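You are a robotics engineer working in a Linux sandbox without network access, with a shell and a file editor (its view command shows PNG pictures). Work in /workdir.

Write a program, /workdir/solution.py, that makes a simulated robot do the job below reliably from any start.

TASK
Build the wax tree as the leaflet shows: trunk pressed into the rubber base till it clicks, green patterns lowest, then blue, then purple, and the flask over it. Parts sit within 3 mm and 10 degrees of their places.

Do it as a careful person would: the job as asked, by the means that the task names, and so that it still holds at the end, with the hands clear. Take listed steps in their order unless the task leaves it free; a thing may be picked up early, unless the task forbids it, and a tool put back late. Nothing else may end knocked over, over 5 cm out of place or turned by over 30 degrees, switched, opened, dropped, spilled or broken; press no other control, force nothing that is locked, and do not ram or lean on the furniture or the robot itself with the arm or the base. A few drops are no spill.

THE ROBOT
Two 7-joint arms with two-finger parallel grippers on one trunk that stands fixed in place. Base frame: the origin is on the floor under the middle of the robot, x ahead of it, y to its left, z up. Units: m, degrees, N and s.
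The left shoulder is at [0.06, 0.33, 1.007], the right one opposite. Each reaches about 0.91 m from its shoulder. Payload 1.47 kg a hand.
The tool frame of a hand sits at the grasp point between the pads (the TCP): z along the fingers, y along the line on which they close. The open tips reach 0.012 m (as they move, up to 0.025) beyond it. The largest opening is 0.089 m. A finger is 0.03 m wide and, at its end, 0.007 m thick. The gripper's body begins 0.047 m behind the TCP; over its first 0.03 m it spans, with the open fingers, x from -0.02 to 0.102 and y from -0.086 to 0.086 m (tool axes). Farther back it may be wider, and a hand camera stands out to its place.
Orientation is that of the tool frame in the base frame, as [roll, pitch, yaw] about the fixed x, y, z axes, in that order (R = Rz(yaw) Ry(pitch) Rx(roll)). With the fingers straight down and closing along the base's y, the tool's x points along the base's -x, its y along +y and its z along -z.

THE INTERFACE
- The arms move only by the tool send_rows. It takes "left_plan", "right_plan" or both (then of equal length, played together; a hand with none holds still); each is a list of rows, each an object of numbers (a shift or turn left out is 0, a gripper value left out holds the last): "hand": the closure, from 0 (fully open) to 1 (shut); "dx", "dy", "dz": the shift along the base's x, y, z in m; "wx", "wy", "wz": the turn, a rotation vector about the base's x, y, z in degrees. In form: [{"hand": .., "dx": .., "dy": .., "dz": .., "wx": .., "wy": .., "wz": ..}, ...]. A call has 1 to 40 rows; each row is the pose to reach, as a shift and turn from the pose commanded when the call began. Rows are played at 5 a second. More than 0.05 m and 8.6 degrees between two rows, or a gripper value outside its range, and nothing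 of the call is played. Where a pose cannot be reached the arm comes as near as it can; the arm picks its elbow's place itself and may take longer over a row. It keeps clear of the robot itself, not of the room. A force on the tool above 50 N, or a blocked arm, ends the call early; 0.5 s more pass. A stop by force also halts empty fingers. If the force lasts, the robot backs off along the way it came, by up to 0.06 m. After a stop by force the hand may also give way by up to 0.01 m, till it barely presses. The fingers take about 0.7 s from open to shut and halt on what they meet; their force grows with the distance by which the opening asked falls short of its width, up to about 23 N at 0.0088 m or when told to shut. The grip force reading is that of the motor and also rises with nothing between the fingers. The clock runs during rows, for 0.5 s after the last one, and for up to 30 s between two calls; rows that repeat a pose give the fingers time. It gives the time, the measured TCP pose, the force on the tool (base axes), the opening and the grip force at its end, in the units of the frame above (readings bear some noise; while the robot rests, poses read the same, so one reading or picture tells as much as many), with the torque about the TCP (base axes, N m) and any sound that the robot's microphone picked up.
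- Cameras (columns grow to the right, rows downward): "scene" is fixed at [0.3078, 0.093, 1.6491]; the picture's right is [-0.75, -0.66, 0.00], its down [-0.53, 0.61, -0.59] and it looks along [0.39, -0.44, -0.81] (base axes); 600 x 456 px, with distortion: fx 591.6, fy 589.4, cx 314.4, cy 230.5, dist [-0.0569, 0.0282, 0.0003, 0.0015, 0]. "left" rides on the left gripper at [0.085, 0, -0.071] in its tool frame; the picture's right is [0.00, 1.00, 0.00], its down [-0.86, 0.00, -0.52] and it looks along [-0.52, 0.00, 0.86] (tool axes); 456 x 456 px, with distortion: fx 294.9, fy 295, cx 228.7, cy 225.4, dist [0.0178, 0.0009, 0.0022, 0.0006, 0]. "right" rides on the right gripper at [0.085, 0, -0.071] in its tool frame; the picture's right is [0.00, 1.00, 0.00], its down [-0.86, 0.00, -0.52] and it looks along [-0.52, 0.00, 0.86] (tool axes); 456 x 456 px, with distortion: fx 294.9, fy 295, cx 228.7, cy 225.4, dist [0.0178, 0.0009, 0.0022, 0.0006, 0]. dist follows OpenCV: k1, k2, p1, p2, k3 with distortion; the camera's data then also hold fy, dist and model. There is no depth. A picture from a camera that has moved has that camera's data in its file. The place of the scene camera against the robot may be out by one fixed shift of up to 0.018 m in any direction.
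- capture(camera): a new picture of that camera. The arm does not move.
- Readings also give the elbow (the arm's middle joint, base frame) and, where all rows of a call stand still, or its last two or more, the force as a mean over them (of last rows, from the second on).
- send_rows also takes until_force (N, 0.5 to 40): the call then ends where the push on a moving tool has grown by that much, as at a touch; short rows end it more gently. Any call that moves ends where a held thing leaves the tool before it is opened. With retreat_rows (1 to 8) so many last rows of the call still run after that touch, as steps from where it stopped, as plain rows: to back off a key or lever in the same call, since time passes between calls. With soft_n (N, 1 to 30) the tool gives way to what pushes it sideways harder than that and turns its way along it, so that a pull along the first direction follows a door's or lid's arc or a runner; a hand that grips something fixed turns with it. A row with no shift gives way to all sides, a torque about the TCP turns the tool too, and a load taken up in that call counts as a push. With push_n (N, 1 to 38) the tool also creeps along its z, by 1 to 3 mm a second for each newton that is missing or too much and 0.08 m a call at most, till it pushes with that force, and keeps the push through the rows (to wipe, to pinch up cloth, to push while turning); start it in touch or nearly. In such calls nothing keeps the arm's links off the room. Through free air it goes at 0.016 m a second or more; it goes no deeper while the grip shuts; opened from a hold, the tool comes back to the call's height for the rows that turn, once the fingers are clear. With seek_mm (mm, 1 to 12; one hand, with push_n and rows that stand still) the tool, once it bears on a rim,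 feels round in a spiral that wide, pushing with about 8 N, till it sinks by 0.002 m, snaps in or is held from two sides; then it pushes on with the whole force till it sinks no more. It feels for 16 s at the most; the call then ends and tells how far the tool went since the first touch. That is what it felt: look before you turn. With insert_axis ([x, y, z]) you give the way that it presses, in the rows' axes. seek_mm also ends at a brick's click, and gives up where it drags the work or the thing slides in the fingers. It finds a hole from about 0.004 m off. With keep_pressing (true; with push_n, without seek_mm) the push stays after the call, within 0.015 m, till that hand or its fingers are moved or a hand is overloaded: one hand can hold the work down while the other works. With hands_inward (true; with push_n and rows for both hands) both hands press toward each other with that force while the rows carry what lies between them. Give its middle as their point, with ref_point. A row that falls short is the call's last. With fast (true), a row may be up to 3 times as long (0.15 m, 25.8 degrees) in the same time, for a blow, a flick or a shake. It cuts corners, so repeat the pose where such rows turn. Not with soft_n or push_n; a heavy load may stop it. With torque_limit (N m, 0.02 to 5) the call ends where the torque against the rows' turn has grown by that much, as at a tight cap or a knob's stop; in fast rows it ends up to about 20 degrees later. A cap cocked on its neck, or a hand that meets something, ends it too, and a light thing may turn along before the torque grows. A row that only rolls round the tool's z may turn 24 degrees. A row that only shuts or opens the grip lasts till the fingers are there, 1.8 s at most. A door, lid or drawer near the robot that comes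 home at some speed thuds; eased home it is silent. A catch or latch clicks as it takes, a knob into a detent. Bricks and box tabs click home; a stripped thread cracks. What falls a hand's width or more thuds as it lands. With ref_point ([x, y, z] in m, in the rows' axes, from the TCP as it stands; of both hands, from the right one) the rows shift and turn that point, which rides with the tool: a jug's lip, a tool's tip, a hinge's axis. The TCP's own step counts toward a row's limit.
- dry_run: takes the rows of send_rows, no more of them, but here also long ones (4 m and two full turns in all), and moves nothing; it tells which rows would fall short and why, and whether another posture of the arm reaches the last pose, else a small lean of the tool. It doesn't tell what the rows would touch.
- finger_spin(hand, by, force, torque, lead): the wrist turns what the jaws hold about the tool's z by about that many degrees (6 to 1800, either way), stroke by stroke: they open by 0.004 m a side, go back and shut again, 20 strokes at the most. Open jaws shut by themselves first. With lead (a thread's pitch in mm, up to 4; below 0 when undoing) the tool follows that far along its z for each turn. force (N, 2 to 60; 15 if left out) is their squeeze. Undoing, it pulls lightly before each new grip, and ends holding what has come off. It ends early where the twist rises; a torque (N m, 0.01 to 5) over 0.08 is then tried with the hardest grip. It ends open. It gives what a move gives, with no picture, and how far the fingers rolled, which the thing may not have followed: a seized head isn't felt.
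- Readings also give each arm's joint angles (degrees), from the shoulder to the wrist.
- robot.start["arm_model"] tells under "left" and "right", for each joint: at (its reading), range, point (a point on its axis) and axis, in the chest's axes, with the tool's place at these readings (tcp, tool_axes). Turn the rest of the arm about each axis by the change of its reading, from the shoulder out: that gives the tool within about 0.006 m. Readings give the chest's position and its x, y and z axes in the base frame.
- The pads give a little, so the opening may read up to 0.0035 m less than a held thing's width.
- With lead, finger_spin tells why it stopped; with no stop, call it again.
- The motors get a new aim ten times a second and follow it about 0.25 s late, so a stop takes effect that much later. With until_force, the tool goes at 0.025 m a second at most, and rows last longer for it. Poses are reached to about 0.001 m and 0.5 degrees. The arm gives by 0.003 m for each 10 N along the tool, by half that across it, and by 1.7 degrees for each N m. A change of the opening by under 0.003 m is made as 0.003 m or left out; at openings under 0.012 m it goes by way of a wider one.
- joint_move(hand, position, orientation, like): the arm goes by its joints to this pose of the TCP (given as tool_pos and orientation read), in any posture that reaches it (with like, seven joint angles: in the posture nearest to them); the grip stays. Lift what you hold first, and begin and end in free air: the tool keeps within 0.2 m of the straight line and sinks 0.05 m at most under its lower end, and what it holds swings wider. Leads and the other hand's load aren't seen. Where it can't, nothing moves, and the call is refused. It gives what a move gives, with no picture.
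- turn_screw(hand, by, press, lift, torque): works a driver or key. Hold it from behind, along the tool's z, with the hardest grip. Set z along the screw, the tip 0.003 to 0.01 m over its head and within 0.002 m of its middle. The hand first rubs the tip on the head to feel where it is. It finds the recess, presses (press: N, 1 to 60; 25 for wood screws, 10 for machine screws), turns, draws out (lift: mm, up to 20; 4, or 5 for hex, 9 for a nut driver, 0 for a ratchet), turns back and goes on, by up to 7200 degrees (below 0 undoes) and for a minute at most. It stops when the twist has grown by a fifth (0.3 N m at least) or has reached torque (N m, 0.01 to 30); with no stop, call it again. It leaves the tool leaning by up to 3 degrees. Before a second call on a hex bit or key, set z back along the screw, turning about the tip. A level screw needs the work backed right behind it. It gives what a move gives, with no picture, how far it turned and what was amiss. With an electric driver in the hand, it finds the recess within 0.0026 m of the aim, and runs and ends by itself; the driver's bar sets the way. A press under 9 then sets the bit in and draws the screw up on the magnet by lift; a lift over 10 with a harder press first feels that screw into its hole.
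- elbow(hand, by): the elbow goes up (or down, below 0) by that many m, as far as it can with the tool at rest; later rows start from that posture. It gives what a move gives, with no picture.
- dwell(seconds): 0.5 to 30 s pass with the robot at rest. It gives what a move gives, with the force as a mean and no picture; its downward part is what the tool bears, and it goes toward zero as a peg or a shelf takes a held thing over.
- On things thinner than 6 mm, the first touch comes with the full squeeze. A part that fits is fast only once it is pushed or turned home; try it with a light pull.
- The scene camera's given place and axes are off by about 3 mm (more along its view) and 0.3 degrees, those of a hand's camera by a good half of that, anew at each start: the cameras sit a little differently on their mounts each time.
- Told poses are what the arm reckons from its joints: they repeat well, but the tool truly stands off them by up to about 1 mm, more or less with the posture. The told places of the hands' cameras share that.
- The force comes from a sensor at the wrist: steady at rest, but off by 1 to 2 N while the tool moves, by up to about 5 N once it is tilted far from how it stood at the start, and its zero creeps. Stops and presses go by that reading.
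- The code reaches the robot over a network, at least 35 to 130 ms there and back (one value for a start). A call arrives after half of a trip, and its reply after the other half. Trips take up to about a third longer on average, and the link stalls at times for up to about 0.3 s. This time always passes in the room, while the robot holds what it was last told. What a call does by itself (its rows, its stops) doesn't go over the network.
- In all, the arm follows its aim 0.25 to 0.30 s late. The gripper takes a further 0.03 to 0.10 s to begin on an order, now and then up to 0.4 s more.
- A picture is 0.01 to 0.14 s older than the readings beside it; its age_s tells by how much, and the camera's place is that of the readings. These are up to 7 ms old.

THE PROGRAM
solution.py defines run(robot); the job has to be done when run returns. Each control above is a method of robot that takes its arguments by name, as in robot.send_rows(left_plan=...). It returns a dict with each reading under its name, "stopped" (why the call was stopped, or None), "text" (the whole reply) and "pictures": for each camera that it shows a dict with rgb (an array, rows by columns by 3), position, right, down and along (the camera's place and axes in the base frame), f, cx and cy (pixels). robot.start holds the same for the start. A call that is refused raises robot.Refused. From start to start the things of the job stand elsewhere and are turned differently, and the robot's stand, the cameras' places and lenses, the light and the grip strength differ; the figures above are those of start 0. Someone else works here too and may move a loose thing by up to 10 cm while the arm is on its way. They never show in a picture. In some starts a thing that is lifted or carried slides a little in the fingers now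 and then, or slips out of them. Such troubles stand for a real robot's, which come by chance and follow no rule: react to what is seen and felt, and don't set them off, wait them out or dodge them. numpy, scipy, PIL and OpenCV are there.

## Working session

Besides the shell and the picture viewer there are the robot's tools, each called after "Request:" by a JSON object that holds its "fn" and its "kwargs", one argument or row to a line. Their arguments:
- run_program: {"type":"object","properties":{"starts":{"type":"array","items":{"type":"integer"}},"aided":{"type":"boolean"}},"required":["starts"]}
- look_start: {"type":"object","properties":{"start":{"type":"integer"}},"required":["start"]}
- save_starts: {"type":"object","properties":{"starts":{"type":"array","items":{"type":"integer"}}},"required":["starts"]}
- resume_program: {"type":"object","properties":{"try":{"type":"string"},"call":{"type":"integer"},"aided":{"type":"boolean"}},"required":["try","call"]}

Start 0 reads:
clock: 0.0
left_tool_pos: [0.3887, 0.0462, 1.0617]
left_orientation: [180.0, 0.0, 179.9]
left_force: [0.0, 0.0, 0.0]
left_moment: [0.0, 0.0, 0.0]
left_gripper_width: 0.0889
left_grasp_force: 0.0
left_joint angles: [32.7, -8.9, 7.5, 110.9, 1.1, 77.9, -140.2]
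left_elbow: [0.062, 0.321, 1.305]
right_tool_pos: [0.449, -0.4562, 1.0567]
right_orientation: [180.0, -0.1, 179.9]
right_force: [-0.1, 0.0, -0.1]
right_moment: [-0.01, -0.01, 0.0]
right_gripper_width: 0.0889
right_grasp_force: 0.0
right_joint angles: [-83.8, -26.1, 53.6, 115.5, 20.9, 81.4, 143.5]
right_elbow: [0.091, -0.225, 1.2842]
chest position: [-0.0001, 0.0002, 1.0071]
chest axes: [[1.0, -0.0004, 0.0], [0.0004, 1.0, 0.0], [0.0, 0.0, 1.0]]
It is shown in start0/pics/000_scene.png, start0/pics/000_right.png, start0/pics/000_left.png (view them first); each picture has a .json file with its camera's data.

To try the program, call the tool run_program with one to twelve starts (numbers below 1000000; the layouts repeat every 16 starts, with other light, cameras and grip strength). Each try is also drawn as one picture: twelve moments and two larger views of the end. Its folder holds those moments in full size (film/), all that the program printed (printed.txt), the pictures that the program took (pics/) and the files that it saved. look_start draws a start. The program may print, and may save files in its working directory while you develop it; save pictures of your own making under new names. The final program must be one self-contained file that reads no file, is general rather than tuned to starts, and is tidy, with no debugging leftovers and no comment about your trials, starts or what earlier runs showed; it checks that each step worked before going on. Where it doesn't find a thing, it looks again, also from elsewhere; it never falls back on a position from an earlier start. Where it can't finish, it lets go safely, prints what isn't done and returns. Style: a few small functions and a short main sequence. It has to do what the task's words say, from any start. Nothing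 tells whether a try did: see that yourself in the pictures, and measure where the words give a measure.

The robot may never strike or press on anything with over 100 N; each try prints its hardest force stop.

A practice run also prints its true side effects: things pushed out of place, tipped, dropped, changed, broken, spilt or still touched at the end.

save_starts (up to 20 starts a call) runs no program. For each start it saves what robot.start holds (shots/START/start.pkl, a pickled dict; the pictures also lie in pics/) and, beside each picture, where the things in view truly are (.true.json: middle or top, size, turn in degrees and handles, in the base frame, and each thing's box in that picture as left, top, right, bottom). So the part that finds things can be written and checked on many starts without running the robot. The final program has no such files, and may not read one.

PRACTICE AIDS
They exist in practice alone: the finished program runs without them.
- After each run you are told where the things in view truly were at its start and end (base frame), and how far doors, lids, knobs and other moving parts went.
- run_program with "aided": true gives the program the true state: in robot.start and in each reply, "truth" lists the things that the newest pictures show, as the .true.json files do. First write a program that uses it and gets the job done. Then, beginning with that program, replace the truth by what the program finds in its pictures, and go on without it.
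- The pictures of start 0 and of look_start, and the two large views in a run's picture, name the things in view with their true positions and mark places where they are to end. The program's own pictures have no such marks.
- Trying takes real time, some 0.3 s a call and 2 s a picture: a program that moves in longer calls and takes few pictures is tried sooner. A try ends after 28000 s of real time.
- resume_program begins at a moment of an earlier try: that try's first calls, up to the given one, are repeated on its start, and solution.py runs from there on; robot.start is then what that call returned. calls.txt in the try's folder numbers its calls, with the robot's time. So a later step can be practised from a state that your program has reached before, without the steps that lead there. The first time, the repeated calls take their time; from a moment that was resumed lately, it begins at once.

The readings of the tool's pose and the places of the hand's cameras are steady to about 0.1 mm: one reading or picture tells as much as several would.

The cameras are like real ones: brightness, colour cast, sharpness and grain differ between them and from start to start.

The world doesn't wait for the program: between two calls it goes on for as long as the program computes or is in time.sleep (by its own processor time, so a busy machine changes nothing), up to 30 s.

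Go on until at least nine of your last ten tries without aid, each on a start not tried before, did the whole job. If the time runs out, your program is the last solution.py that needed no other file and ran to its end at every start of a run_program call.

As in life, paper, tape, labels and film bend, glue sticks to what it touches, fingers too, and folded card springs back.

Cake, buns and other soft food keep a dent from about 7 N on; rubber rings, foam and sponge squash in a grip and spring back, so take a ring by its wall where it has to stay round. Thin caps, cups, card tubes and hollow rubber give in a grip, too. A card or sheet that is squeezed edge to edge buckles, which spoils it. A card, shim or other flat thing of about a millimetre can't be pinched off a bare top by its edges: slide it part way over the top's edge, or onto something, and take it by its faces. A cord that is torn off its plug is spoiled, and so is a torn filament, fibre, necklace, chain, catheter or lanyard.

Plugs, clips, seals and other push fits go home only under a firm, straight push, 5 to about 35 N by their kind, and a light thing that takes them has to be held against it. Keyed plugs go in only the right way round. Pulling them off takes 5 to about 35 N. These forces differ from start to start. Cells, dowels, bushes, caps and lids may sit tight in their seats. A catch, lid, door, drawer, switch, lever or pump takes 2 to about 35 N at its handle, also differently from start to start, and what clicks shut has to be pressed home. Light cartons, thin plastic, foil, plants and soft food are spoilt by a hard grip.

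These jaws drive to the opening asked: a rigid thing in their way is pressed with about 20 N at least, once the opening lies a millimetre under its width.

```bash
cd /workdir; ls -laR . | head -50; cat start0/pics/*.json; nproc; free -g; python3 -c "import cv2, scipy, numpy; print(cv2.__version__, scipy.__version__, numpy.__version__)"
```

```text
.:
total 16
drwxr-xr-x  4 agent agent 4096 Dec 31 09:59 .
drwxr-xr-x 22 root  root  4096 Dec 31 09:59 ..
drwxr-xr-x  2 agent agent 4096 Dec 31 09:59 pics
drwxr-xr-x  3 agent agent 4096 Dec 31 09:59 start0

./pics:
total 8
drwxr-xr-x 2 agent agent 4096 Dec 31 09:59 .
drwxr-xr-x 4 agent agent 4096 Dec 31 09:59 ..

./start0:
total 12
drwxr-xr-x 3 agent agent 4096 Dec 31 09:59 .
drwxr-xr-x 4 agent agent 4096 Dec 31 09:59 ..
drwxr-xr-x 2 agent agent 4096 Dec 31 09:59 pics

./start0/pics:
total 1068
drwxr-xr-x 2 agent agent   4096 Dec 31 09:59 .
drwxr-xr-x 3 agent agent   4096 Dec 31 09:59 ..
-rw-r--r-- 1 agent agent    273 Jan  1  1970 000_left.json
-rw-r--r-- 1 agent agent 308889 Jan  1  1970 000_left.png
-rw-r--r-- 1 agent agent    273 Jan  1  1970 000_right.json
-rw-r--r-- 1 agent agent 311797 Jan  1  1970 000_right.png
-rw-r--r-- 1 agent agent    276 Jan  1  1970 000_scene.json
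-rw-r--r-- 1 agent agent 444824 Jan  1  1970 000_scene.png
{"position": [0.3038, 0.0459, 1.1324], "right": [0.0017, 1.0, 0.0005], "down": [0.8563, -0.0017, 0.5165], "along": [0.5165, -0.0005, -0.8563], "f": 294.9, "cx": 228.7, "cy": 225.4, "fy": 295.0, "dist": [0.0178, 0.0009, 0.0022, 0.0006, 0], "model": "radial", "age_s": 0.042}{"position": [0.3644, -0.456, 1.1279], "right": [0.001, 1.0, -0.0002], "down": [0.8571, -0.0007, 0.5151], "along": [0.5151, -0.0006, -0.8571], "f": 294.9, "cx": 228.7, "cy": 225.4, "fy": 295.0, "dist": [0.0178, 0.0009, 0.0022, 0.0006, 0], "model": "radial", "age_s": 0.051}{"position": [0.3078, 0.093, 1.6491], "right": [-0.7527, -0.6583, 0.0], "down": [-0.5331, 0.6095, -0.5868], "along": [0.3863, -0.4417, -0.8097], "f": 591.6, "cx": 314.4, "cy": 230.5, "fy": 589.4, "dist": [-0.0569, 0.0282, 0.0003, 0.0015, 0], "model": "radial", "age_s": 0.105}2
               total        used        free      shared  buff/cache   available
Mem:               3           0           3           0           0           3
Swap:              0           0           0
4.12.0 1.16.1 2.3.5
```

View /workdir/start0/pics/000_scene.png

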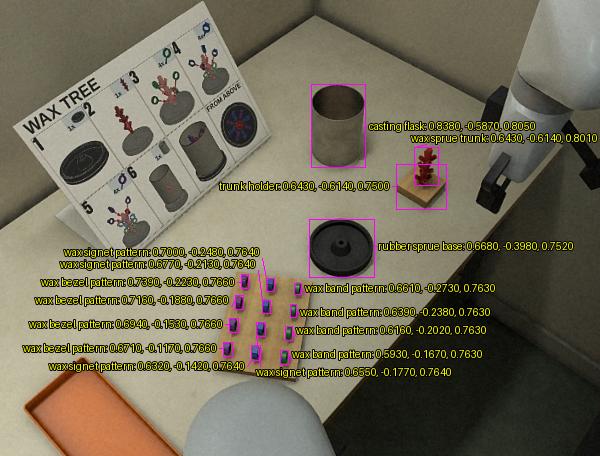

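View /workdir/start0/pics/000_right.png

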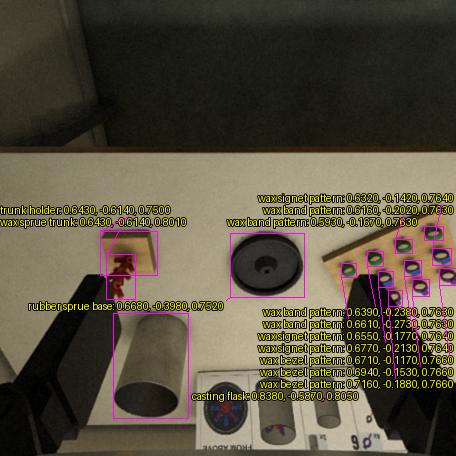

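View /workdir/start0/pics/000_left.png

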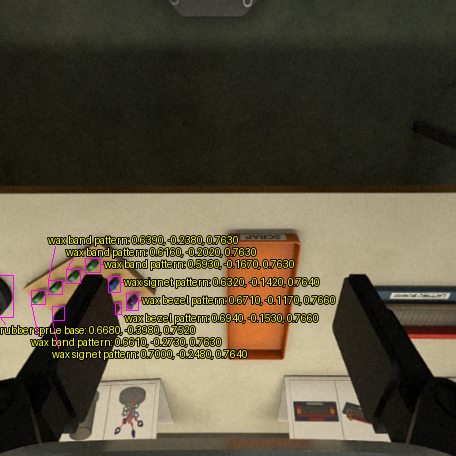

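Request:
{"fn": "save_starts", "kwargs": {
  "starts": [0,1,2,3,4,5,6,7,8,9,10,11,12,13,14,15]
}}

```text
shots/0: start.pkl, pics/000_scene.true.json, pics/000_right.true.json, pics/000_left.true.json
shots/1: start.pkl, pics/000_scene.true.json, pics/000_right.true.json, pics/000_left.true.json
shots/2: start.pkl, pics/000_scene.true.json, pics/000_right.true.json, pics/000_left.true.json
shots/3: start.pkl, pics/000_scene.true.json, pics/000_right.true.json, pics/000_left.true.json
shots/4: start.pkl, pics/000_scene.true.json, pics/000_right.true.json, pics/000_left.true.json
shots/5: start.pkl, pics/000_scene.true.json, pics/000_right.true.json, pics/000_left.true.json
shots/6: start.pkl, pics/000_scene.true.json, pics/000_right.true.json, pics/000_left.true.json
shots/7: start.pkl, pics/000_scene.true.json, pics/000_right.true.json, pics/000_left.true.json
shots/8: start.pkl, pics/000_scene.true.json, pics/000_right.true.json, pics/000_left.true.json
shots/9: start.pkl, pics/000_scene.true.json, pics/000_right.true.json, pics/000_left.true.json
shots/10: start.pkl, pics/000_scene.true.json, pics/000_right.true.json, pics/000_left.true.json
shots/11: start.pkl, pics/000_scene.true.json, pics/000_right.true.json, pics/000_left.true.json
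shots/12: start.pkl, pics/000_scene.true.json, pics/000_right.true.json, pics/000_left.true.json
shots/13: start.pkl, pics/000_scene.true.json, pics/000_right.true.json, pics/000_left.true.json
shots/14: start.pkl, pics/000_scene.true.json, pics/000_right.true.json, pics/000_left.true.json
shots/15: start.pkl, pics/000_scene.true.json, pics/000_right.true.json, pics/000_left.true.json
```

```bash
cd /workdir; ls shots/0/pics; python3 -c "
import json
for x in json.load(open('shots/0/pics/000_scene.true.json')) if isinstance(json.load(open('shots/0/pics/000_scene.true.json')),list) else json.load(open('shots/0/pics/000_scene.true.json')).items(): print(x)
"; python3 -c "
import pickle
s=pickle.load(open('shots/0/start.pkl','rb'))
for k,v in s.items():
    if k=='pictures':
        for c,p in v.items(): print(c,{a:(b if a!='rgb' else b.shape) for a,b in p.items()})
    else: print(k,v)
"
```

```text
000_left.json
000_left.png
000_left.true.json
000_right.json
000_right.png
000_right.true.json
000_scene.json
000_scene.png
000_scene.true.json
('time_s', 0.0)
('things', [{'name': 'rubber sprue base', 'centre': [0.668, -0.398, 0.752], 'size': [0.116, 0.116, 0.025], 'yaw': -84.0, 'tilt': 0, 'foot_top_z': [0.74, 0.765], 'box': [309, 219, 374, 277]}, {'name': 'wax band pattern', 'centre': [0.593, -0.167, 0.763], 'size': [0.021, 0.008, 0.034], 'yaw': -57.0, 'tilt': 0, 'foot_top_z': [0.746, 0.78], 'box': [280, 350, 288, 364]}, {'name': 'wax band pattern', 'centre': [0.616, -0.202, 0.763], 'size': [0.021, 0.008, 0.034], 'yaw': -57.0, 'tilt': 0, 'foot_top_z': [0.746, 0.78], 'box': [285, 326, 292, 340]}, {'name': 'wax band pattern', 'centre': [0.639, -0.238, 0.763], 'size': [0.021, 0.008, 0.034], 'yaw': -57.0, 'tilt': 0, 'foot_top_z': [0.746, 0.78], 'box': [290, 304, 296, 317]}, {'name':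 'wax band pattern', 'centre': [0.661, -0.273, 0.763], 'size': [0.021, 0.008, 0.034], 'yaw': -57.0, 'tilt': 0, 'foot_top_z': [0.746, 0.78], 'box': [294, 283, 301, 294]}, {'name': 'wax signet pattern', 'centre': [0.632, -0.142, 0.764], 'size': [0.021, 0.01, 0.037], 'yaw': -57.0, 'tilt': 0, 'foot_top_z': [0.746, 0.783], 'box': [251, 345, 260, 360]}, {'name': 'wax signet pattern', 'centre': [0.655, -0.177, 0.764], 'size': [0.021, 0.01, 0.037], 'yaw': -57.0, 'tilt': 0, 'foot_top_z': [0.746, 0.783], 'box': [256, 322, 265, 336]}, {'name': 'wax signet pattern', 'centre': [0.677, -0.213, 0.764], 'size': [0.021, 0.01, 0.037], 'yaw': -57.0, 'tilt': 0, 'foot_top_z': [0.746, 0.783], 'box': [262, 300, 270, 313]}, {'name': 'wax signet pattern', 'centre': [0.7, -0.248, 0.764], 'size': [0.021, 0.01, 0.037], 'yaw': -57.0, 'tilt': 0, 'foot_top_z': [0.746, 0.783], 'box': [266, 278, 274, 291]}, {'name': 'wax bezel pattern', 'centre': [0.671, -0.117, 0.766], 'size': [0.021, 0.01, 0.04], 'yaw': -57.0, 'tilt': 0, 'foot_top_z': [0.746, 0.785], 'box': [223, 342, 232, 356]}, {'name': 'wax bezel pattern', 'centre': [0.694, -0.153, 0.766], 'size': [0.021, 0.01, 0.04], 'yaw': -57.0, 'tilt': 0, 'foot_top_z': [0.746, 0.785], 'box': [229, 318, 238, 332]}, {'name': 'wax bezel pattern', 'centre': [0.716, -0.188, 0.766], 'size': [0.021, 0.01, 0.04], 'yaw': -57.0, 'tilt': 0, 'foot_top_z': [0.746, 0.785], 'box': [235, 295, 243, 309]}, {'name': 'wax bezel pattern', 'centre': [0.739, -0.223, 0.766], 'size': [0.021, 0.01, 0.04], 'yaw': -57.0, 'tilt': 0, 'foot_top_z': [0.746, 0.785], 'box': [241, 274, 248, 288]}, {'name': 'casting flask', 'centre': [0.838, -0.587, 0.805], 'size': [0.102, 0.102, 0.13], 'yaw': -115.0, 'tilt': 0, 'foot_top_z': [0.74, 0.87], 'box': [311, 84, 365, 167]}, {'name': 'wax sprue trunk',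 'centre': [0.643, -0.614, 0.801], 'size': [0.036, 0.036, 0.108], 'yaw': -89.0, 'tilt': 0, 'foot_top_z': [0.747, 0.855], 'box': [414, 147, 438, 185]}, {'name': 'trunk holder', 'centre': [0.643, -0.614, 0.75], 'size': [0.07, 0.07, 0.02], 'yaw': -89.0, 'tilt': 0, 'foot_top_z': [0.74, 0.76], 'box': [396, 164, 446, 209]}])
stopped None
text clock: 0.0
left_tool_pos: [0.3887, 0.0462, 1.0617]
left_orientation: [180.0, 0.0, 179.9]
left_force: [0.0, 0.0, 0.0]
left_moment: [0.0, 0.0, 0.0]
left_gripper_width: 0.0889
left_grasp_force: 0.0
left_joint angles: [32.7, -8.9, 7.5, 110.9, 1.1, 77.9, -140.2]
left_elbow: [0.062, 0.321, 1.305]
right_tool_pos: [0.449, -0.4562, 1.0567]
right_orientation: [180.0, -0.1, 179.9]
right_force: [-0.1, 0.0, -0.1]
right_moment: [-0.01, -0.01, 0.0]
right_gripper_width: 0.0889
right_grasp_force: 0.0
right_joint angles: [-83.8, -26.1, 53.6, 115.5, 20.9, 81.4, 143.5]
right_elbow: [0.091, -0.225, 1.2842]
chest position: [-0.0001, 0.0002, 1.0071]
chest axes: [[1.0, -0.0004, 0.0], [0.0004, 1.0, 0.0], [0.0, 0.0, 1.0]]
clock 0.0
left_tool_pos [0.3887, 0.0462, 1.0617]
left_orientation [180.0, 0.0, 179.9]
left_force [0.0, 0.0, 0.0]
left_moment [0.0, 0.0, 0.0]
left_gripper_width 0.0889
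left_grasp_force 0.0
left_joint angles [32.7, -8.9, 7.5, 110.9, 1.1, 77.9, -140.2]
left_elbow [0.062, 0.321, 1.305]
right_tool_pos [0.449, -0.4562, 1.0567]
right_orientation [180.0, -0.1, 179.9]
right_force [-0.1, 0.0, -0.1]
right_moment [-0.01, -0.01, 0.0]
right_gripper_width 0.0889
right_grasp_force 0.0
right_joint angles [-83.8, -26.1, 53.6, 115.5, 20.9, 81.4, 143.5]
right_elbow [0.091, -0.225, 1.2842]
chest position [-0.0001, 0.0002, 1.0071]
chest axes [[1.0, -0.0004, 0.0], [0.0004, 1.0, 0.0], [0.0, 0.0, 1.0]]
scene {'position': array([0.3078, 0.093 , 1.6491]), 'right': array([-0.7527, -0.6583,  0.    ]), 'down': array([-0.5331,  0.6095, -0.5868]), 'along': array([ 0.3863, -0.4417, -0.8097]), 'f': 591.6, 'cx': 314.4, 'cy': 230.5, 'fy': 589.4, 'dist': array([-0.0569,  0.0282,  0.0003,  0.0015,  0.    ]), 'model': 'radial', 'age_s': 0.105, 'rgb': (456, 600, 3)}
right {'position': array([ 0.3644, -0.456 ,  1.1279]), 'right': array([ 1.e-03,  1.e+00, -2.e-04]), 'down': array([ 8.571e-01, -7.000e-04,  5.151e-01]), 'along': array([ 5.151e-01, -6.000e-04, -8.571e-01]), 'f': 294.9, 'cx': 228.7, 'cy': 225.4, 'fy': 295.0, 'dist': array([0.0178, 0.0009, 0.0022, 0.0006, 0.    ]), 'model': 'radial', 'age_s': 0.051, 'rgb': (456, 456, 3)}
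left {'position': array([0.3038, 0.0459, 1.1324]), 'right': array([1.7e-03, 1.0e+00, 5.0e-04]), 'down': array([ 0.8563, -0.0017,  0.5165]), 'along': array([ 5.165e-01, -5.000e-04, -8.563e-01]), 'f': 294.9, 'cx': 228.7, 'cy': 225.4, 'fy': 295.0, 'dist': array([0.0178, 0.0009, 0.0022, 0.0006, 0.    ]), 'model': 'radial', 'age_s': 0.042, 'rgb': (456, 456, 3)}
arm_model {'left': {'at': [32.7, -8.85, 7.46, 110.88, 1.15, 77.93, -140.24], 'range': [[-175.0, 175.0], [-116.0, 118.0], [-175.0, 175.0], [-3.0, 181.0], [-175.0, 175.0], [-95.0, 178.0], [-175.0, 175.0]], 'point': [[0.06, 0.33, 0.0], [0.06, 0.33, 0.0], [0.0221, 0.3544, 0.2895], [0.0617, 0.3208, 0.2975], [0.3303, 0.0947, 0.3015], [0.3303, 0.0947, 0.3015], [0.3886, 0.0461, 0.2045]], 'axis': [[0.0, 0.0, -1.0], [0.5403, 0.8415, 0.0], [0.1295, -0.0831, -0.9881], [0.6437, 0.765, 0.02], [-0.7509, 0.6263, 0.2096], [0.6406, 0.7679, 0.0004], [0.0001, -0.0006, 1.0]], 'slides': [False, False, False, False, False, False, False], 'tcp': [0.3886, 0.0461, 0.0547], 'tool_axes': [[-1.0, 0.0013, 0.0001], [0.0013, 1.0, 0.0006], [-0.0001, 0.0006, -1.0]]}, 'right': {'at': [-83.81, -26.06, 53.61, 115.52, 20.9, 81.36, 143.53], 'range': [[-175.0, 175.0], [-116.0, 118.0], [-175.0, 175.0], [-3.0, 181.0], [-175.0, 175.0], [-95.0, 178.0], [-175.0, 175.0]], 'point': [[0.06, -0.33, 0.0], [0.06, -0.33, 0.0], [0.0461, -0.202, 0.2632], [0.0912, -0.2253, 0.2769], [0.3886, -0.4109, 0.2964], [0.3886, -0.4109, 0.2964], [0.4495, -0.4562, 0.1993]], 'axis': [[0.0, 0.0, 1.0], [0.9942, 0.1078, 0.0], [-0.0474, 0.4368, 0.8983], [0.5119, 0.7828, -0.3537], [0.7944, -0.5881, -0.1518], [0.5948, 0.8039, -0.0012], [-0.0019, -0.0001, -1.0]], 'slides': [False, False, False, False, False, False, False], 'tcp': [0.4492, -0.4562, 0.0495], 'tool_axes': [[-1.0, 0.0005, 0.0019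], [0.0005, 1.0, -0.0001], [-0.0019, -0.0001, -1.0]]}}
```

```bash
cd /workdir; mkdir -p v; python3 -c "
import cv2,numpy as np
im=[cv2.imread(f'shots/{i}/pics/000_scene.png') for i in range(16)]
for i,a in enumerate(im): cv2.putText(a,str(i),(10,440),0,1,(0,255,255),2)
for k in range(2):
  cv2.imwrite(f'v/sc{k}.png',np.vstack([np.hstack(im[k*8+r*3:k*8+r*3+3] if r<2 else im[k*8+6:k*8+8]+[im[0]*0]) for r in range(3)]))
a=im[0]
cv2.imwrite('v/leaf.png',cv2.resize(a[0:260,0:290],None,fx=4,fy=4,interpolation=cv2.INTER_CUBIC))
"
```

```text
(no output)
```

View /workdir/v/sc0.png

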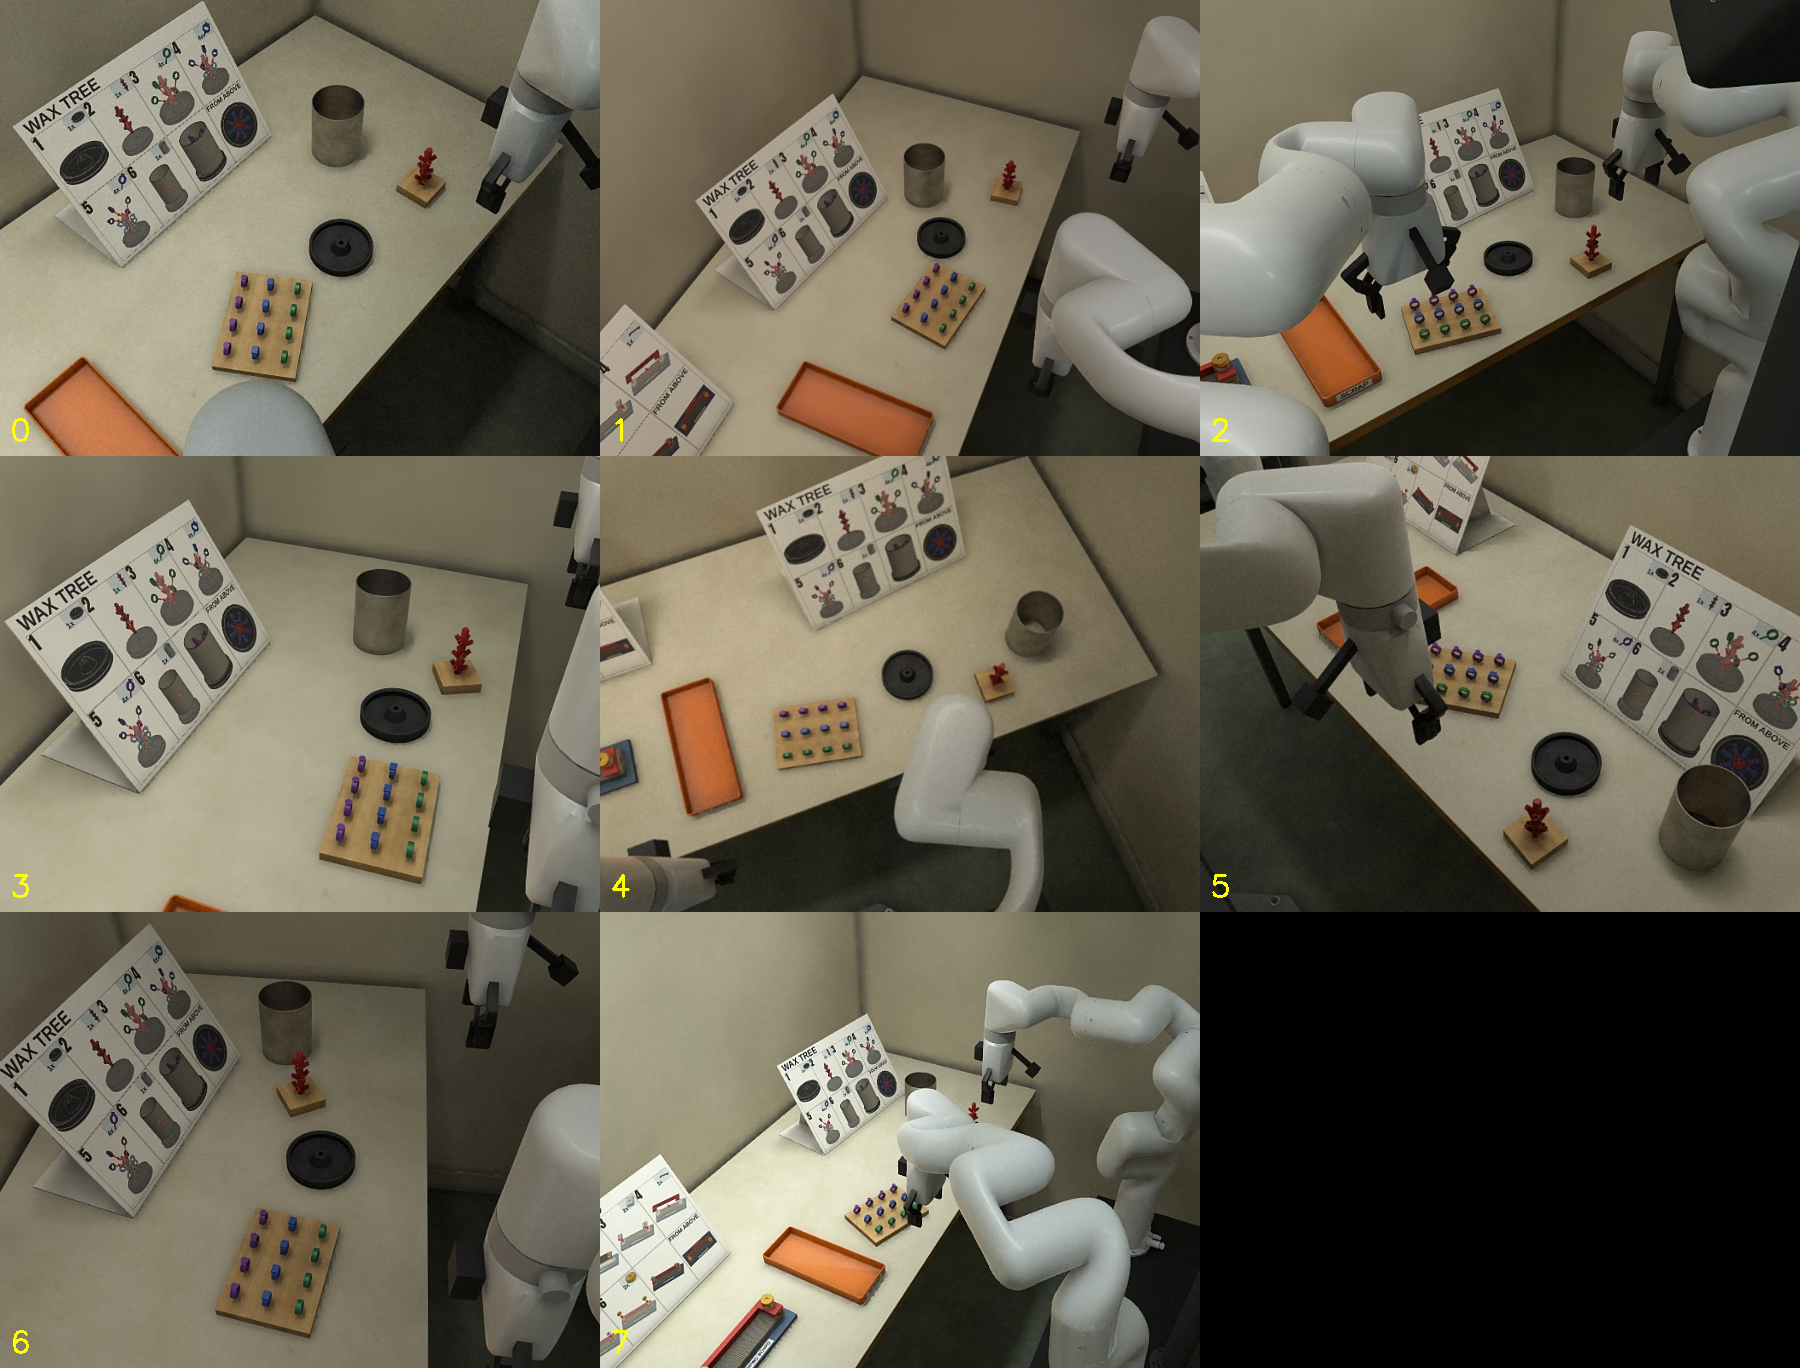

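View /workdir/v/leaf.png

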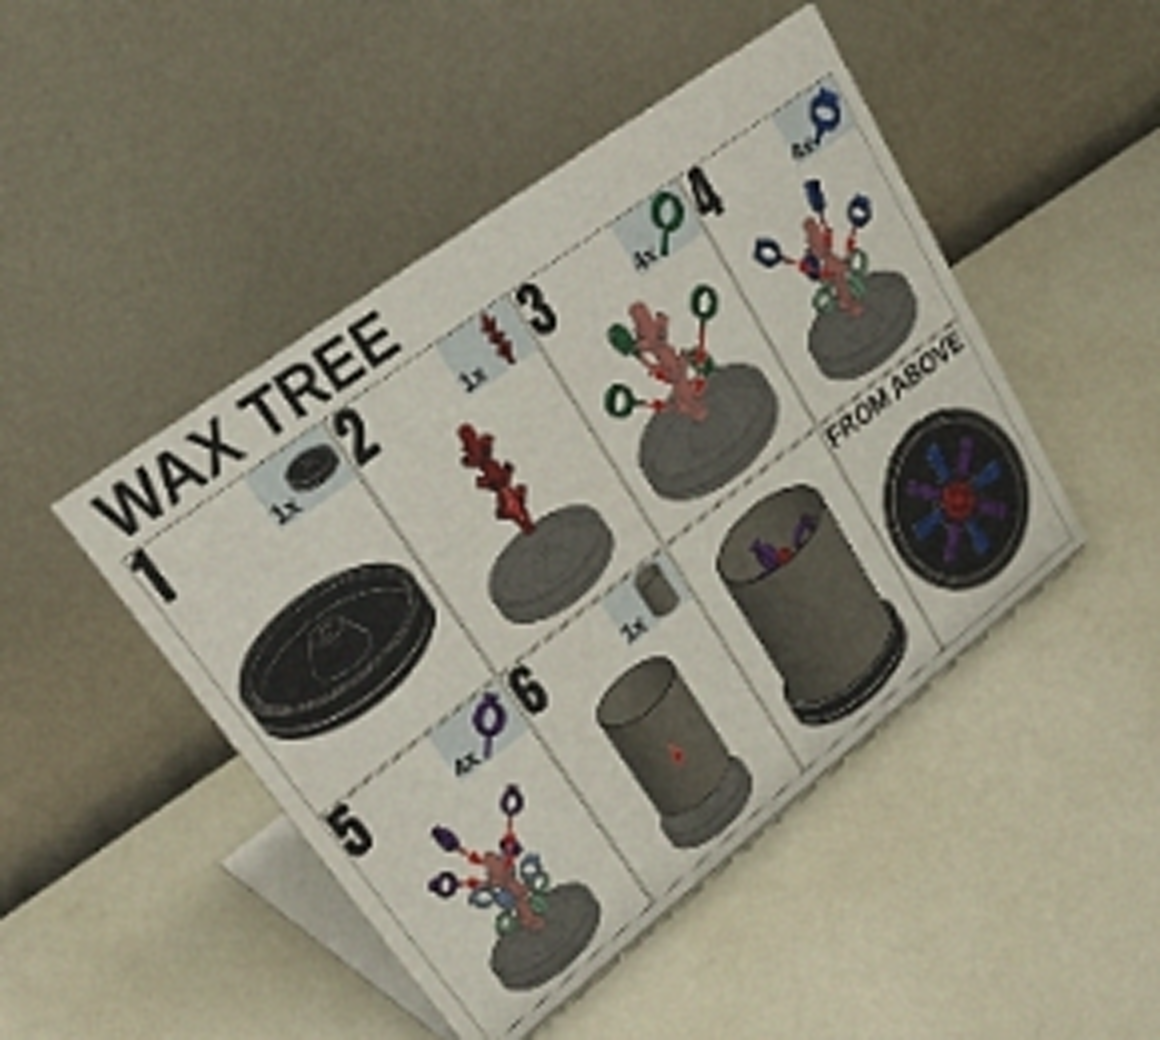

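```bash
cd /workdir; cat > lay.py <<'E'
import json,pickle,numpy as np
for i in range(16):
    T={}
    for c in ['scene','left','right']:
        for t in json.load(open(f'shots/{i}/pics/000_{c}.true.json'))['things']:
            T[(t['name'],tuple(t['centre']))]=t
    s=pickle.load(open(f'shots/{i}/start.pkl','rb'))
    print('---',i,s['left_tool_pos'],s['right_tool_pos'],s['right_orientation'],s['chest position'],s['pictures']['scene']['position'],s['pictures']['scene']['f'],s['pictures']['right']['f'],s['pictures']['right']['rgb'].shape,s['right_joint angles'])
    P=[t for t in T.values() if 'pattern' in t['name']]
    for t in T.values():
        if 'pattern' not in t['name']: print('  ',t['name'],t['centre'],t['size'],t['yaw'],t['foot_top_z'],{k:v for k,v in t.items() if k not in('name','centre','size','yaw','tilt','foot_top_z','box')})
    print('   patterns',len(P),np.mean([t['centre'] for t in P],0).round(3),sorted(set(t['yaw'] for t in P)), set(tuple(t['size']) for t in P))
E
python3 lay.py
```

```text
--- 0 [0.3887, 0.0462, 1.0617] [0.449, -0.4562, 1.0567] [180.0, -0.1, 179.9] [-0.0001, 0.0002, 1.0071] [0.3078 0.093  1.6491] 591.6 294.9 (456, 456, 3) [-83.8, -26.1, 53.6, 115.5, 20.9, 81.4, 143.5]
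   rubber sprue base [0.668, -0.398, 0.752] [0.116, 0.116, 0.025] -84.0 [0.74, 0.765] {}
   casting flask [0.838, -0.587, 0.805] [0.102, 0.102, 0.13] -115.0 [0.74, 0.87] {}
   wax sprue trunk [0.643, -0.614, 0.801] [0.036, 0.036, 0.108] -89.0 [0.747, 0.855] {}
   trunk holder [0.643, -0.614, 0.75] [0.07, 0.07, 0.02] -89.0 [0.74, 0.76] {}
   patterns 12 [ 0.666 -0.195  0.764] [-57.0] {(0.021, 0.01, 0.04), (0.021, 0.008, 0.034), (0.021, 0.01, 0.037)}
--- 1 [0.3903, 0.0347, 1.0871] [0.3669, -0.4315, 1.0874] [-180.0, 0.1, 179.9] [0.0001, -0.0002, 1.007] [0.3998 0.4785 1.8494] 591.6 294.9 (456, 456, 3) [-60.9, -36.3, 29.6, 124.3, 17.1, 88.3, 143.3]
   rubber sprue base [0.705, -0.38, 0.752] [0.116, 0.116, 0.025] -90.0 [0.74, 0.765] {}
   casting flask [0.804, -0.509, 0.805] [0.102, 0.102, 0.13] -85.0 [0.74, 0.87] {}
   wax sprue trunk [0.607, -0.591, 0.801] [0.036, 0.036, 0.108] -84.0 [0.747, 0.855] {}
   trunk holder [0.607, -0.591, 0.75] [0.07, 0.07, 0.02] -84.0 [0.74, 0.76] {}
   patterns 12 [ 0.641 -0.205  0.764] [-99.0] {(0.021, 0.01, 0.04), (0.021, 0.008, 0.034), (0.021, 0.01, 0.037)}
--- 2 [0.3895, 0.0407, 1.067] [0.4408, -0.4659, 1.0407] [-179.9, 0.1, 179.9] [0.0, 0.0001, 1.0069] [-0.2089  0.3028  1.6041] 591.6 294.9 (456, 456, 3) [-81.6, -25.8, 51.3, 119.2, 20.3, 78.3, 142.6]
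   rubber sprue base [0.708, -0.366, 0.752] [0.116, 0.116, 0.025] -114.0 [0.74, 0.765] {}
   casting flask [0.794, -0.65, 0.805] [0.102, 0.102, 0.13] -123.0 [0.74, 0.87] {}
   wax sprue trunk [0.576, -0.509, 0.801] [0.036, 0.036, 0.108] -94.0 [0.747, 0.855] {}
   trunk holder [0.576, -0.509, 0.75] [0.07, 0.07, 0.02] -94.0 [0.74, 0.76] {}
   patterns 12 [ 0.613 -0.143  0.764] [-107.0] {(0.021, 0.01, 0.04), (0.021, 0.008, 0.034), (0.021, 0.01, 0.037)}
--- 3 [0.4607, 0.0421, 0.9836] [0.4413, -0.4559, 1.003] [179.9, 0.0, 180.0] [-0.0003, -0.0, 1.007] [0.5506 0.3535 1.4245] 591.6 294.9 (456, 456, 3) [-69.2, -20.9, 44.8, 125.4, 15.5, 70.5, 148.3]
   rubber sprue base [0.663, -0.378, 0.752] [0.116, 0.116, 0.025] -82.0 [0.74, 0.765] {}
   casting flask [0.747, -0.59, 0.805] [0.102, 0.102, 0.13] -62.0 [0.74, 0.87] {}
   wax sprue trunk [0.584, -0.513, 0.801] [0.036, 0.036, 0.108] -65.0 [0.747, 0.855] {}
   trunk holder [0.584, -0.513, 0.75] [0.07, 0.07, 0.02] -65.0 [0.74, 0.76] {}
   patterns 12 [ 0.63  -0.174  0.764] [-87.0] {(0.021, 0.01, 0.04), (0.021, 0.008, 0.034), (0.021, 0.01, 0.037)}
--- 4 [0.3884, 0.0497, 1.0675] [0.4181, -0.3321, 1.0325] [-180.0, 0.2, 179.9] [0.0, 0.0001, 1.007] [ 0.3249 -0.2486  1.7825] 487.0 294.9 (456, 456, 3) [-59.7, -37.2, 45.5, 127.8, 25.9, 81.0, 155.1]
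   rubber sprue base [0.688, -0.374, 0.752] [0.116, 0.116, 0.025] -56.0 [0.74, 0.765] {}
   casting flask [0.68, -0.671, 0.805] [0.102, 0.102, 0.13] -67.0 [0.74, 0.87] {}
   wax sprue trunk [0.599, -0.55, 0.801] [0.036, 0.036, 0.108] -93.0 [0.747, 0.855] {}
   trunk holder [0.599, -0.55, 0.75] [0.07, 0.07, 0.02] -93.0 [0.74, 0.76] {}
   patterns 12 [ 0.633 -0.144  0.764] [-102.0] {(0.021, 0.01, 0.04), (0.021, 0.008, 0.034), (0.021, 0.01, 0.037)}
--- 5 [0.4627, -0.0031, 1.084] [0.4471, -0.3623, 1.0461] [-180.0, 0.0, -180.0] [0.0, 0.0001, 1.0071] [ 0.257  -0.7736  1.5588] 585.6 294.9 (456, 456, 3) [-64.3, -28.9, 47.7, 121.0, 21.3, 80.1, 155.8]
   rubber sprue base [0.688, -0.417, 0.752] [0.116, 0.116, 0.025] -83.0 [0.74, 0.765] {}
   casting flask [0.731, -0.642, 0.805] [0.102, 0.102, 0.13] -93.0 [0.74, 0.87] {}
   wax sprue trunk [0.557, -0.479, 0.801] [0.036, 0.036, 0.108] -96.0 [0.747, 0.855] {}
   trunk holder [0.557, -0.479, 0.75] [0.07, 0.07, 0.02] -96.0 [0.74, 0.76] {}
   patterns 12 [ 0.68  -0.153  0.764] [-56.0] {(0.021, 0.01, 0.04), (0.021, 0.008, 0.034), (0.021, 0.01, 0.037)}
--- 6 [0.4625, 0.0252, 0.9912] [0.4588, -0.409, 1.0282] [179.9, 0.0, 179.9] [0.0001, 0.0001, 1.0071] [0.5919 0.2814 1.511 ] 591.6 294.9 (456, 456, 3) [-60.2, -19.7, 42.6, 121.0, 13.8, 74.2, 156.8]
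   rubber sprue base [0.665, -0.365, 0.752] [0.116, 0.116, 0.025] -122.0 [0.74, 0.765] {}
   casting flask [0.768, -0.66, 0.805] [0.102, 0.102, 0.13] -127.0 [0.74, 0.87] {}
   wax sprue trunk [0.72, -0.514, 0.801] [0.036, 0.036, 0.108] -59.0 [0.747, 0.855] {}
   scrap tray [0.695, 0.1, 0.754] [0.115, 0.285, 0.028] -90.0 [0.74, 0.768] {}
   patterns 12 [ 0.699 -0.153  0.764] [-98.0] {(0.021, 0.01, 0.04), (0.021, 0.008, 0.034), (0.021, 0.01, 0.037)}
--- 7 [0.4627, 0.021, 0.9788] [0.4635, -0.3778, 1.0502] [179.9, 0.0, -179.9] [0.0001, -0.0, 1.007] [0.0613 0.8374 1.8593] 591.6 294.9 (456, 456, 3) [-60.7, -21.5, 45.5, 117.5, 15.6, 78.4, 159.4]
   rubber sprue base [0.678, -0.404, 0.752] [0.116, 0.116, 0.025] -61.0 [0.74, 0.765] {}
   casting flask [0.784, -0.599, 0.805] [0.102, 0.102, 0.13] -66.0 [0.74, 0.87] {}
   wax sprue trunk [0.589, -0.575, 0.801] [0.036, 0.036, 0.108] -102.0 [0.747, 0.855] {}
   patterns 13 [ 0.645 -0.125  0.763] [-111.0] {(0.18, 0.135, 0.016), (0.021, 0.01, 0.04), (0.021, 0.008, 0.034), (0.021, 0.01, 0.037)}
--- 8 [0.4619, -0.0303, 0.9837] [0.4314, -0.463, 0.9938] [-180.0, 0.0, 180.0] [0.0, -0.0002, 1.007] [ 0.3683 -0.7628  1.57  ] 543.5 294.9 (456, 456, 3) [-70.8, -22.6, 45.0, 127.8, 16.9, 69.4, 145.8]
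   rubber sprue base [0.727, -0.411, 0.752] [0.116, 0.116, 0.025] -94.0 [0.74, 0.765] {}
   casting flask [0.737, -0.624, 0.805] [0.102, 0.102, 0.13] -70.0 [0.74, 0.87] {}
   wax sprue trunk [0.599, -0.467, 0.801] [0.036, 0.036, 0.108] -77.0 [0.747, 0.855] {}
   trunk holder [0.599, -0.467, 0.75] [0.07, 0.07, 0.02] -77.0 [0.74, 0.76] {}
   patterns 12 [ 0.676 -0.198  0.764] [-112.0] {(0.021, 0.01, 0.04), (0.021, 0.008, 0.034), (0.021, 0.01, 0.037)}
--- 9 [0.5645, 0.0221, 0.9854] [0.4227, -0.3736, 1.0725] [180.0, 0.0, -180.0] [-0.0002, 0.0001, 1.0071] [ 0.3231 -0.0068  1.5938] 557.7 294.9 (456, 456, 3) [-60.0, -31.3, 40.2, 120.5, 19.7, 84.7, 153.9]
   rubber sprue base [0.667, -0.411, 0.752] [0.116, 0.116, 0.025] -91.0 [0.74, 0.765] {}
   casting flask [0.733, -0.682, 0.805] [0.102, 0.102, 0.13] -92.0 [0.74, 0.87] {}
   wax sprue trunk [0.653, -0.563, 0.801] [0.036, 0.036, 0.108] -82.0 [0.747, 0.855] {}
   scrap tray [0.695, 0.1, 0.754] [0.115, 0.285, 0.028] -90.0 [0.74, 0.768] {}
   patterns 12 [ 0.701 -0.128  0.764] [-98.0] {(0.021, 0.01, 0.04), (0.021, 0.008, 0.034), (0.021, 0.01, 0.037)}
--- 10 [0.4628, -0.0064, 1.0677] [0.3667, -0.3414, 1.087] [-180.0, 0.0, 180.0] [0.0001, -0.0001, 1.0071] [0.1343 0.7111 1.1327] 591.6 294.9 (456, 456, 3) [77.2, -59.8, -42.6, 123.6, -37.2, 104.6, -138.5]
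   rubber sprue base [0.682, -0.415, 0.752] [0.116, 0.116, 0.025] -83.0 [0.74, 0.765] {}
   casting flask [0.778, -0.649, 0.805] [0.102, 0.102, 0.13] -58.0 [0.74, 0.87] {}
   wax sprue trunk [0.594, -0.593, 0.801] [0.036, 0.036, 0.108] -65.0 [0.747, 0.855] {}
   scrap tray [0.695, 0.1, 0.754] [0.115, 0.285, 0.028] -90.0 [0.74, 0.768] {}
   patterns 12 [ 0.676 -0.185  0.764] [-106.0] {(0.021, 0.01, 0.04), (0.021, 0.008, 0.034), (0.021, 0.01, 0.037)}
--- 11 [0.4566, 0.0747, 0.9881] [0.4429, -0.3467, 0.9888] [180.0, 0.0, 179.9] [0.0, 0.0, 1.0071] [ 0.5231 -0.8007  1.6014] 505.1 294.9 (456, 456, 3) [71.0, -40.6, -59.0, 128.8, -34.9, 77.6, -152.1]
   rubber sprue base [0.704, -0.399, 0.752] [0.116, 0.116, 0.025] -58.0 [0.74, 0.765] {}
   casting flask [0.8, -0.592, 0.805] [0.102, 0.102, 0.13] -73.0 [0.74, 0.87] {}
   wax sprue trunk [0.601, -0.573, 0.801] [0.036, 0.036, 0.108] -112.0 [0.747, 0.855] {}
   scrap tray [0.695, 0.1, 0.754] [0.115, 0.285, 0.028] -90.0 [0.74, 0.768] {}
   patterns 12 [ 0.676 -0.107  0.764] [-108.0] {(0.021, 0.01, 0.04), (0.021, 0.008, 0.034), (0.021, 0.01, 0.037)}
--- 12 [0.4611, -0.0418, 0.9885] [0.4479, -0.4477, 1.0132] [-180.0, 0.1, -179.9] [0.0001, 0.0, 1.007] [ 0.0284 -0.0374  1.3589] 591.6 294.9 (456, 456, 3) [-68.1, -20.4, 44.9, 123.4, 15.0, 71.9, 150.1]
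   rubber sprue base [0.667, -0.41, 0.752] [0.116, 0.116, 0.025] -93.0 [0.74, 0.765] {}
   casting flask [0.839, -0.642, 0.805] [0.102, 0.102, 0.13] -62.0 [0.74, 0.87] {}
   wax sprue trunk [0.665, -0.57, 0.801] [0.036, 0.036, 0.108] -128.0 [0.747, 0.855] {}
   patterns 13 [ 0.613 -0.191  0.763] [-79.0] {(0.18, 0.135, 0.016), (0.021, 0.01, 0.04), (0.021, 0.008, 0.034), (0.021, 0.01, 0.037)}
--- 13 [0.3887, 0.0461, 1.0868] [0.3695, -0.3853, 1.0764] [-180.0, -0.1, 179.9] [-0.0001, 0.0, 1.007] [ 0.2891 -0.7992  1.5299] 591.6 294.9 (456, 456, 3) [-58.5, -40.7, 32.9, 127.1, 20.7, 88.9, 147.3]
   rubber sprue base [0.744, -0.357, 0.752] [0.116, 0.116, 0.025] -85.0 [0.74, 0.765] {}
   casting flask [0.844, -0.521, 0.805] [0.102, 0.102, 0.13] -81.0 [0.74, 0.87] {}
   wax sprue trunk [0.581, -0.479, 0.801] [0.036, 0.036, 0.108] -129.0 [0.747, 0.855] {}
   trunk holder [0.581, -0.479, 0.75] [0.07, 0.07, 0.02] -129.0 [0.74, 0.76] {}
   patterns 12 [ 0.673 -0.16   0.764] [-84.0] {(0.021, 0.01, 0.04), (0.021, 0.008, 0.034), (0.021, 0.01, 0.037)}
--- 14 [0.4623, 0.0259, 1.0813] [0.3835, -0.358, 1.0876] [-179.9, 0.1, 179.9] [-0.0001, -0.0001, 1.0071] [ 0.3772 -0.8002  1.629 ] 591.6 294.9 (456, 456, 3) [-62.2, -42.1, 37.9, 123.4, 24.3, 91.8, 148.7]
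   rubber sprue base [0.668, -0.402, 0.752] [0.116, 0.116, 0.025] -119.0 [0.74, 0.765] {}
   casting flask [0.802, -0.663, 0.805] [0.102, 0.102, 0.13] -101.0 [0.74, 0.87] {}
   wax sprue trunk [0.602, -0.539, 0.801] [0.036, 0.036, 0.108] -89.0 [0.747, 0.855] {}
   scrap tray [0.695, 0.1, 0.754] [0.115, 0.285, 0.028] -90.0 [0.74, 0.768] {}
   patterns 12 [ 0.682 -0.165  0.764] [-125.0] {(0.021, 0.01, 0.04), (0.021, 0.008, 0.034), (0.021, 0.01, 0.037)}
--- 15 [0.5409, 0.0309, 1.0198] [0.3903, -0.3616, 1.063] [180.0, 0.0, -180.0] [-0.0, -0.0001, 1.007] [0.4529 0.5486 1.6771] 591.6 294.9 (456, 456, 3) [-56.3, -38.4, 36.4, 127.0, 21.7, 85.8, 152.1]
   rubber sprue base [0.703, -0.372, 0.752] [0.116, 0.116, 0.025] -87.0 [0.74, 0.765] {}
   casting flask [0.77, -0.635, 0.805] [0.102, 0.102, 0.13] -76.0 [0.74, 0.87] {}
   wax sprue trunk [0.598, -0.596, 0.801] [0.036, 0.036, 0.108] -64.0 [0.747, 0.855] {}
   scrap tray [0.695, 0.1, 0.754] [0.115, 0.285, 0.028] -90.0 [0.74, 0.768] {}
   patterns 12 [ 0.687 -0.126  0.764] [-94.0] {(0.021, 0.01, 0.04), (0.021, 0.008, 0.034), (0.021, 0.01, 0.037)}
```

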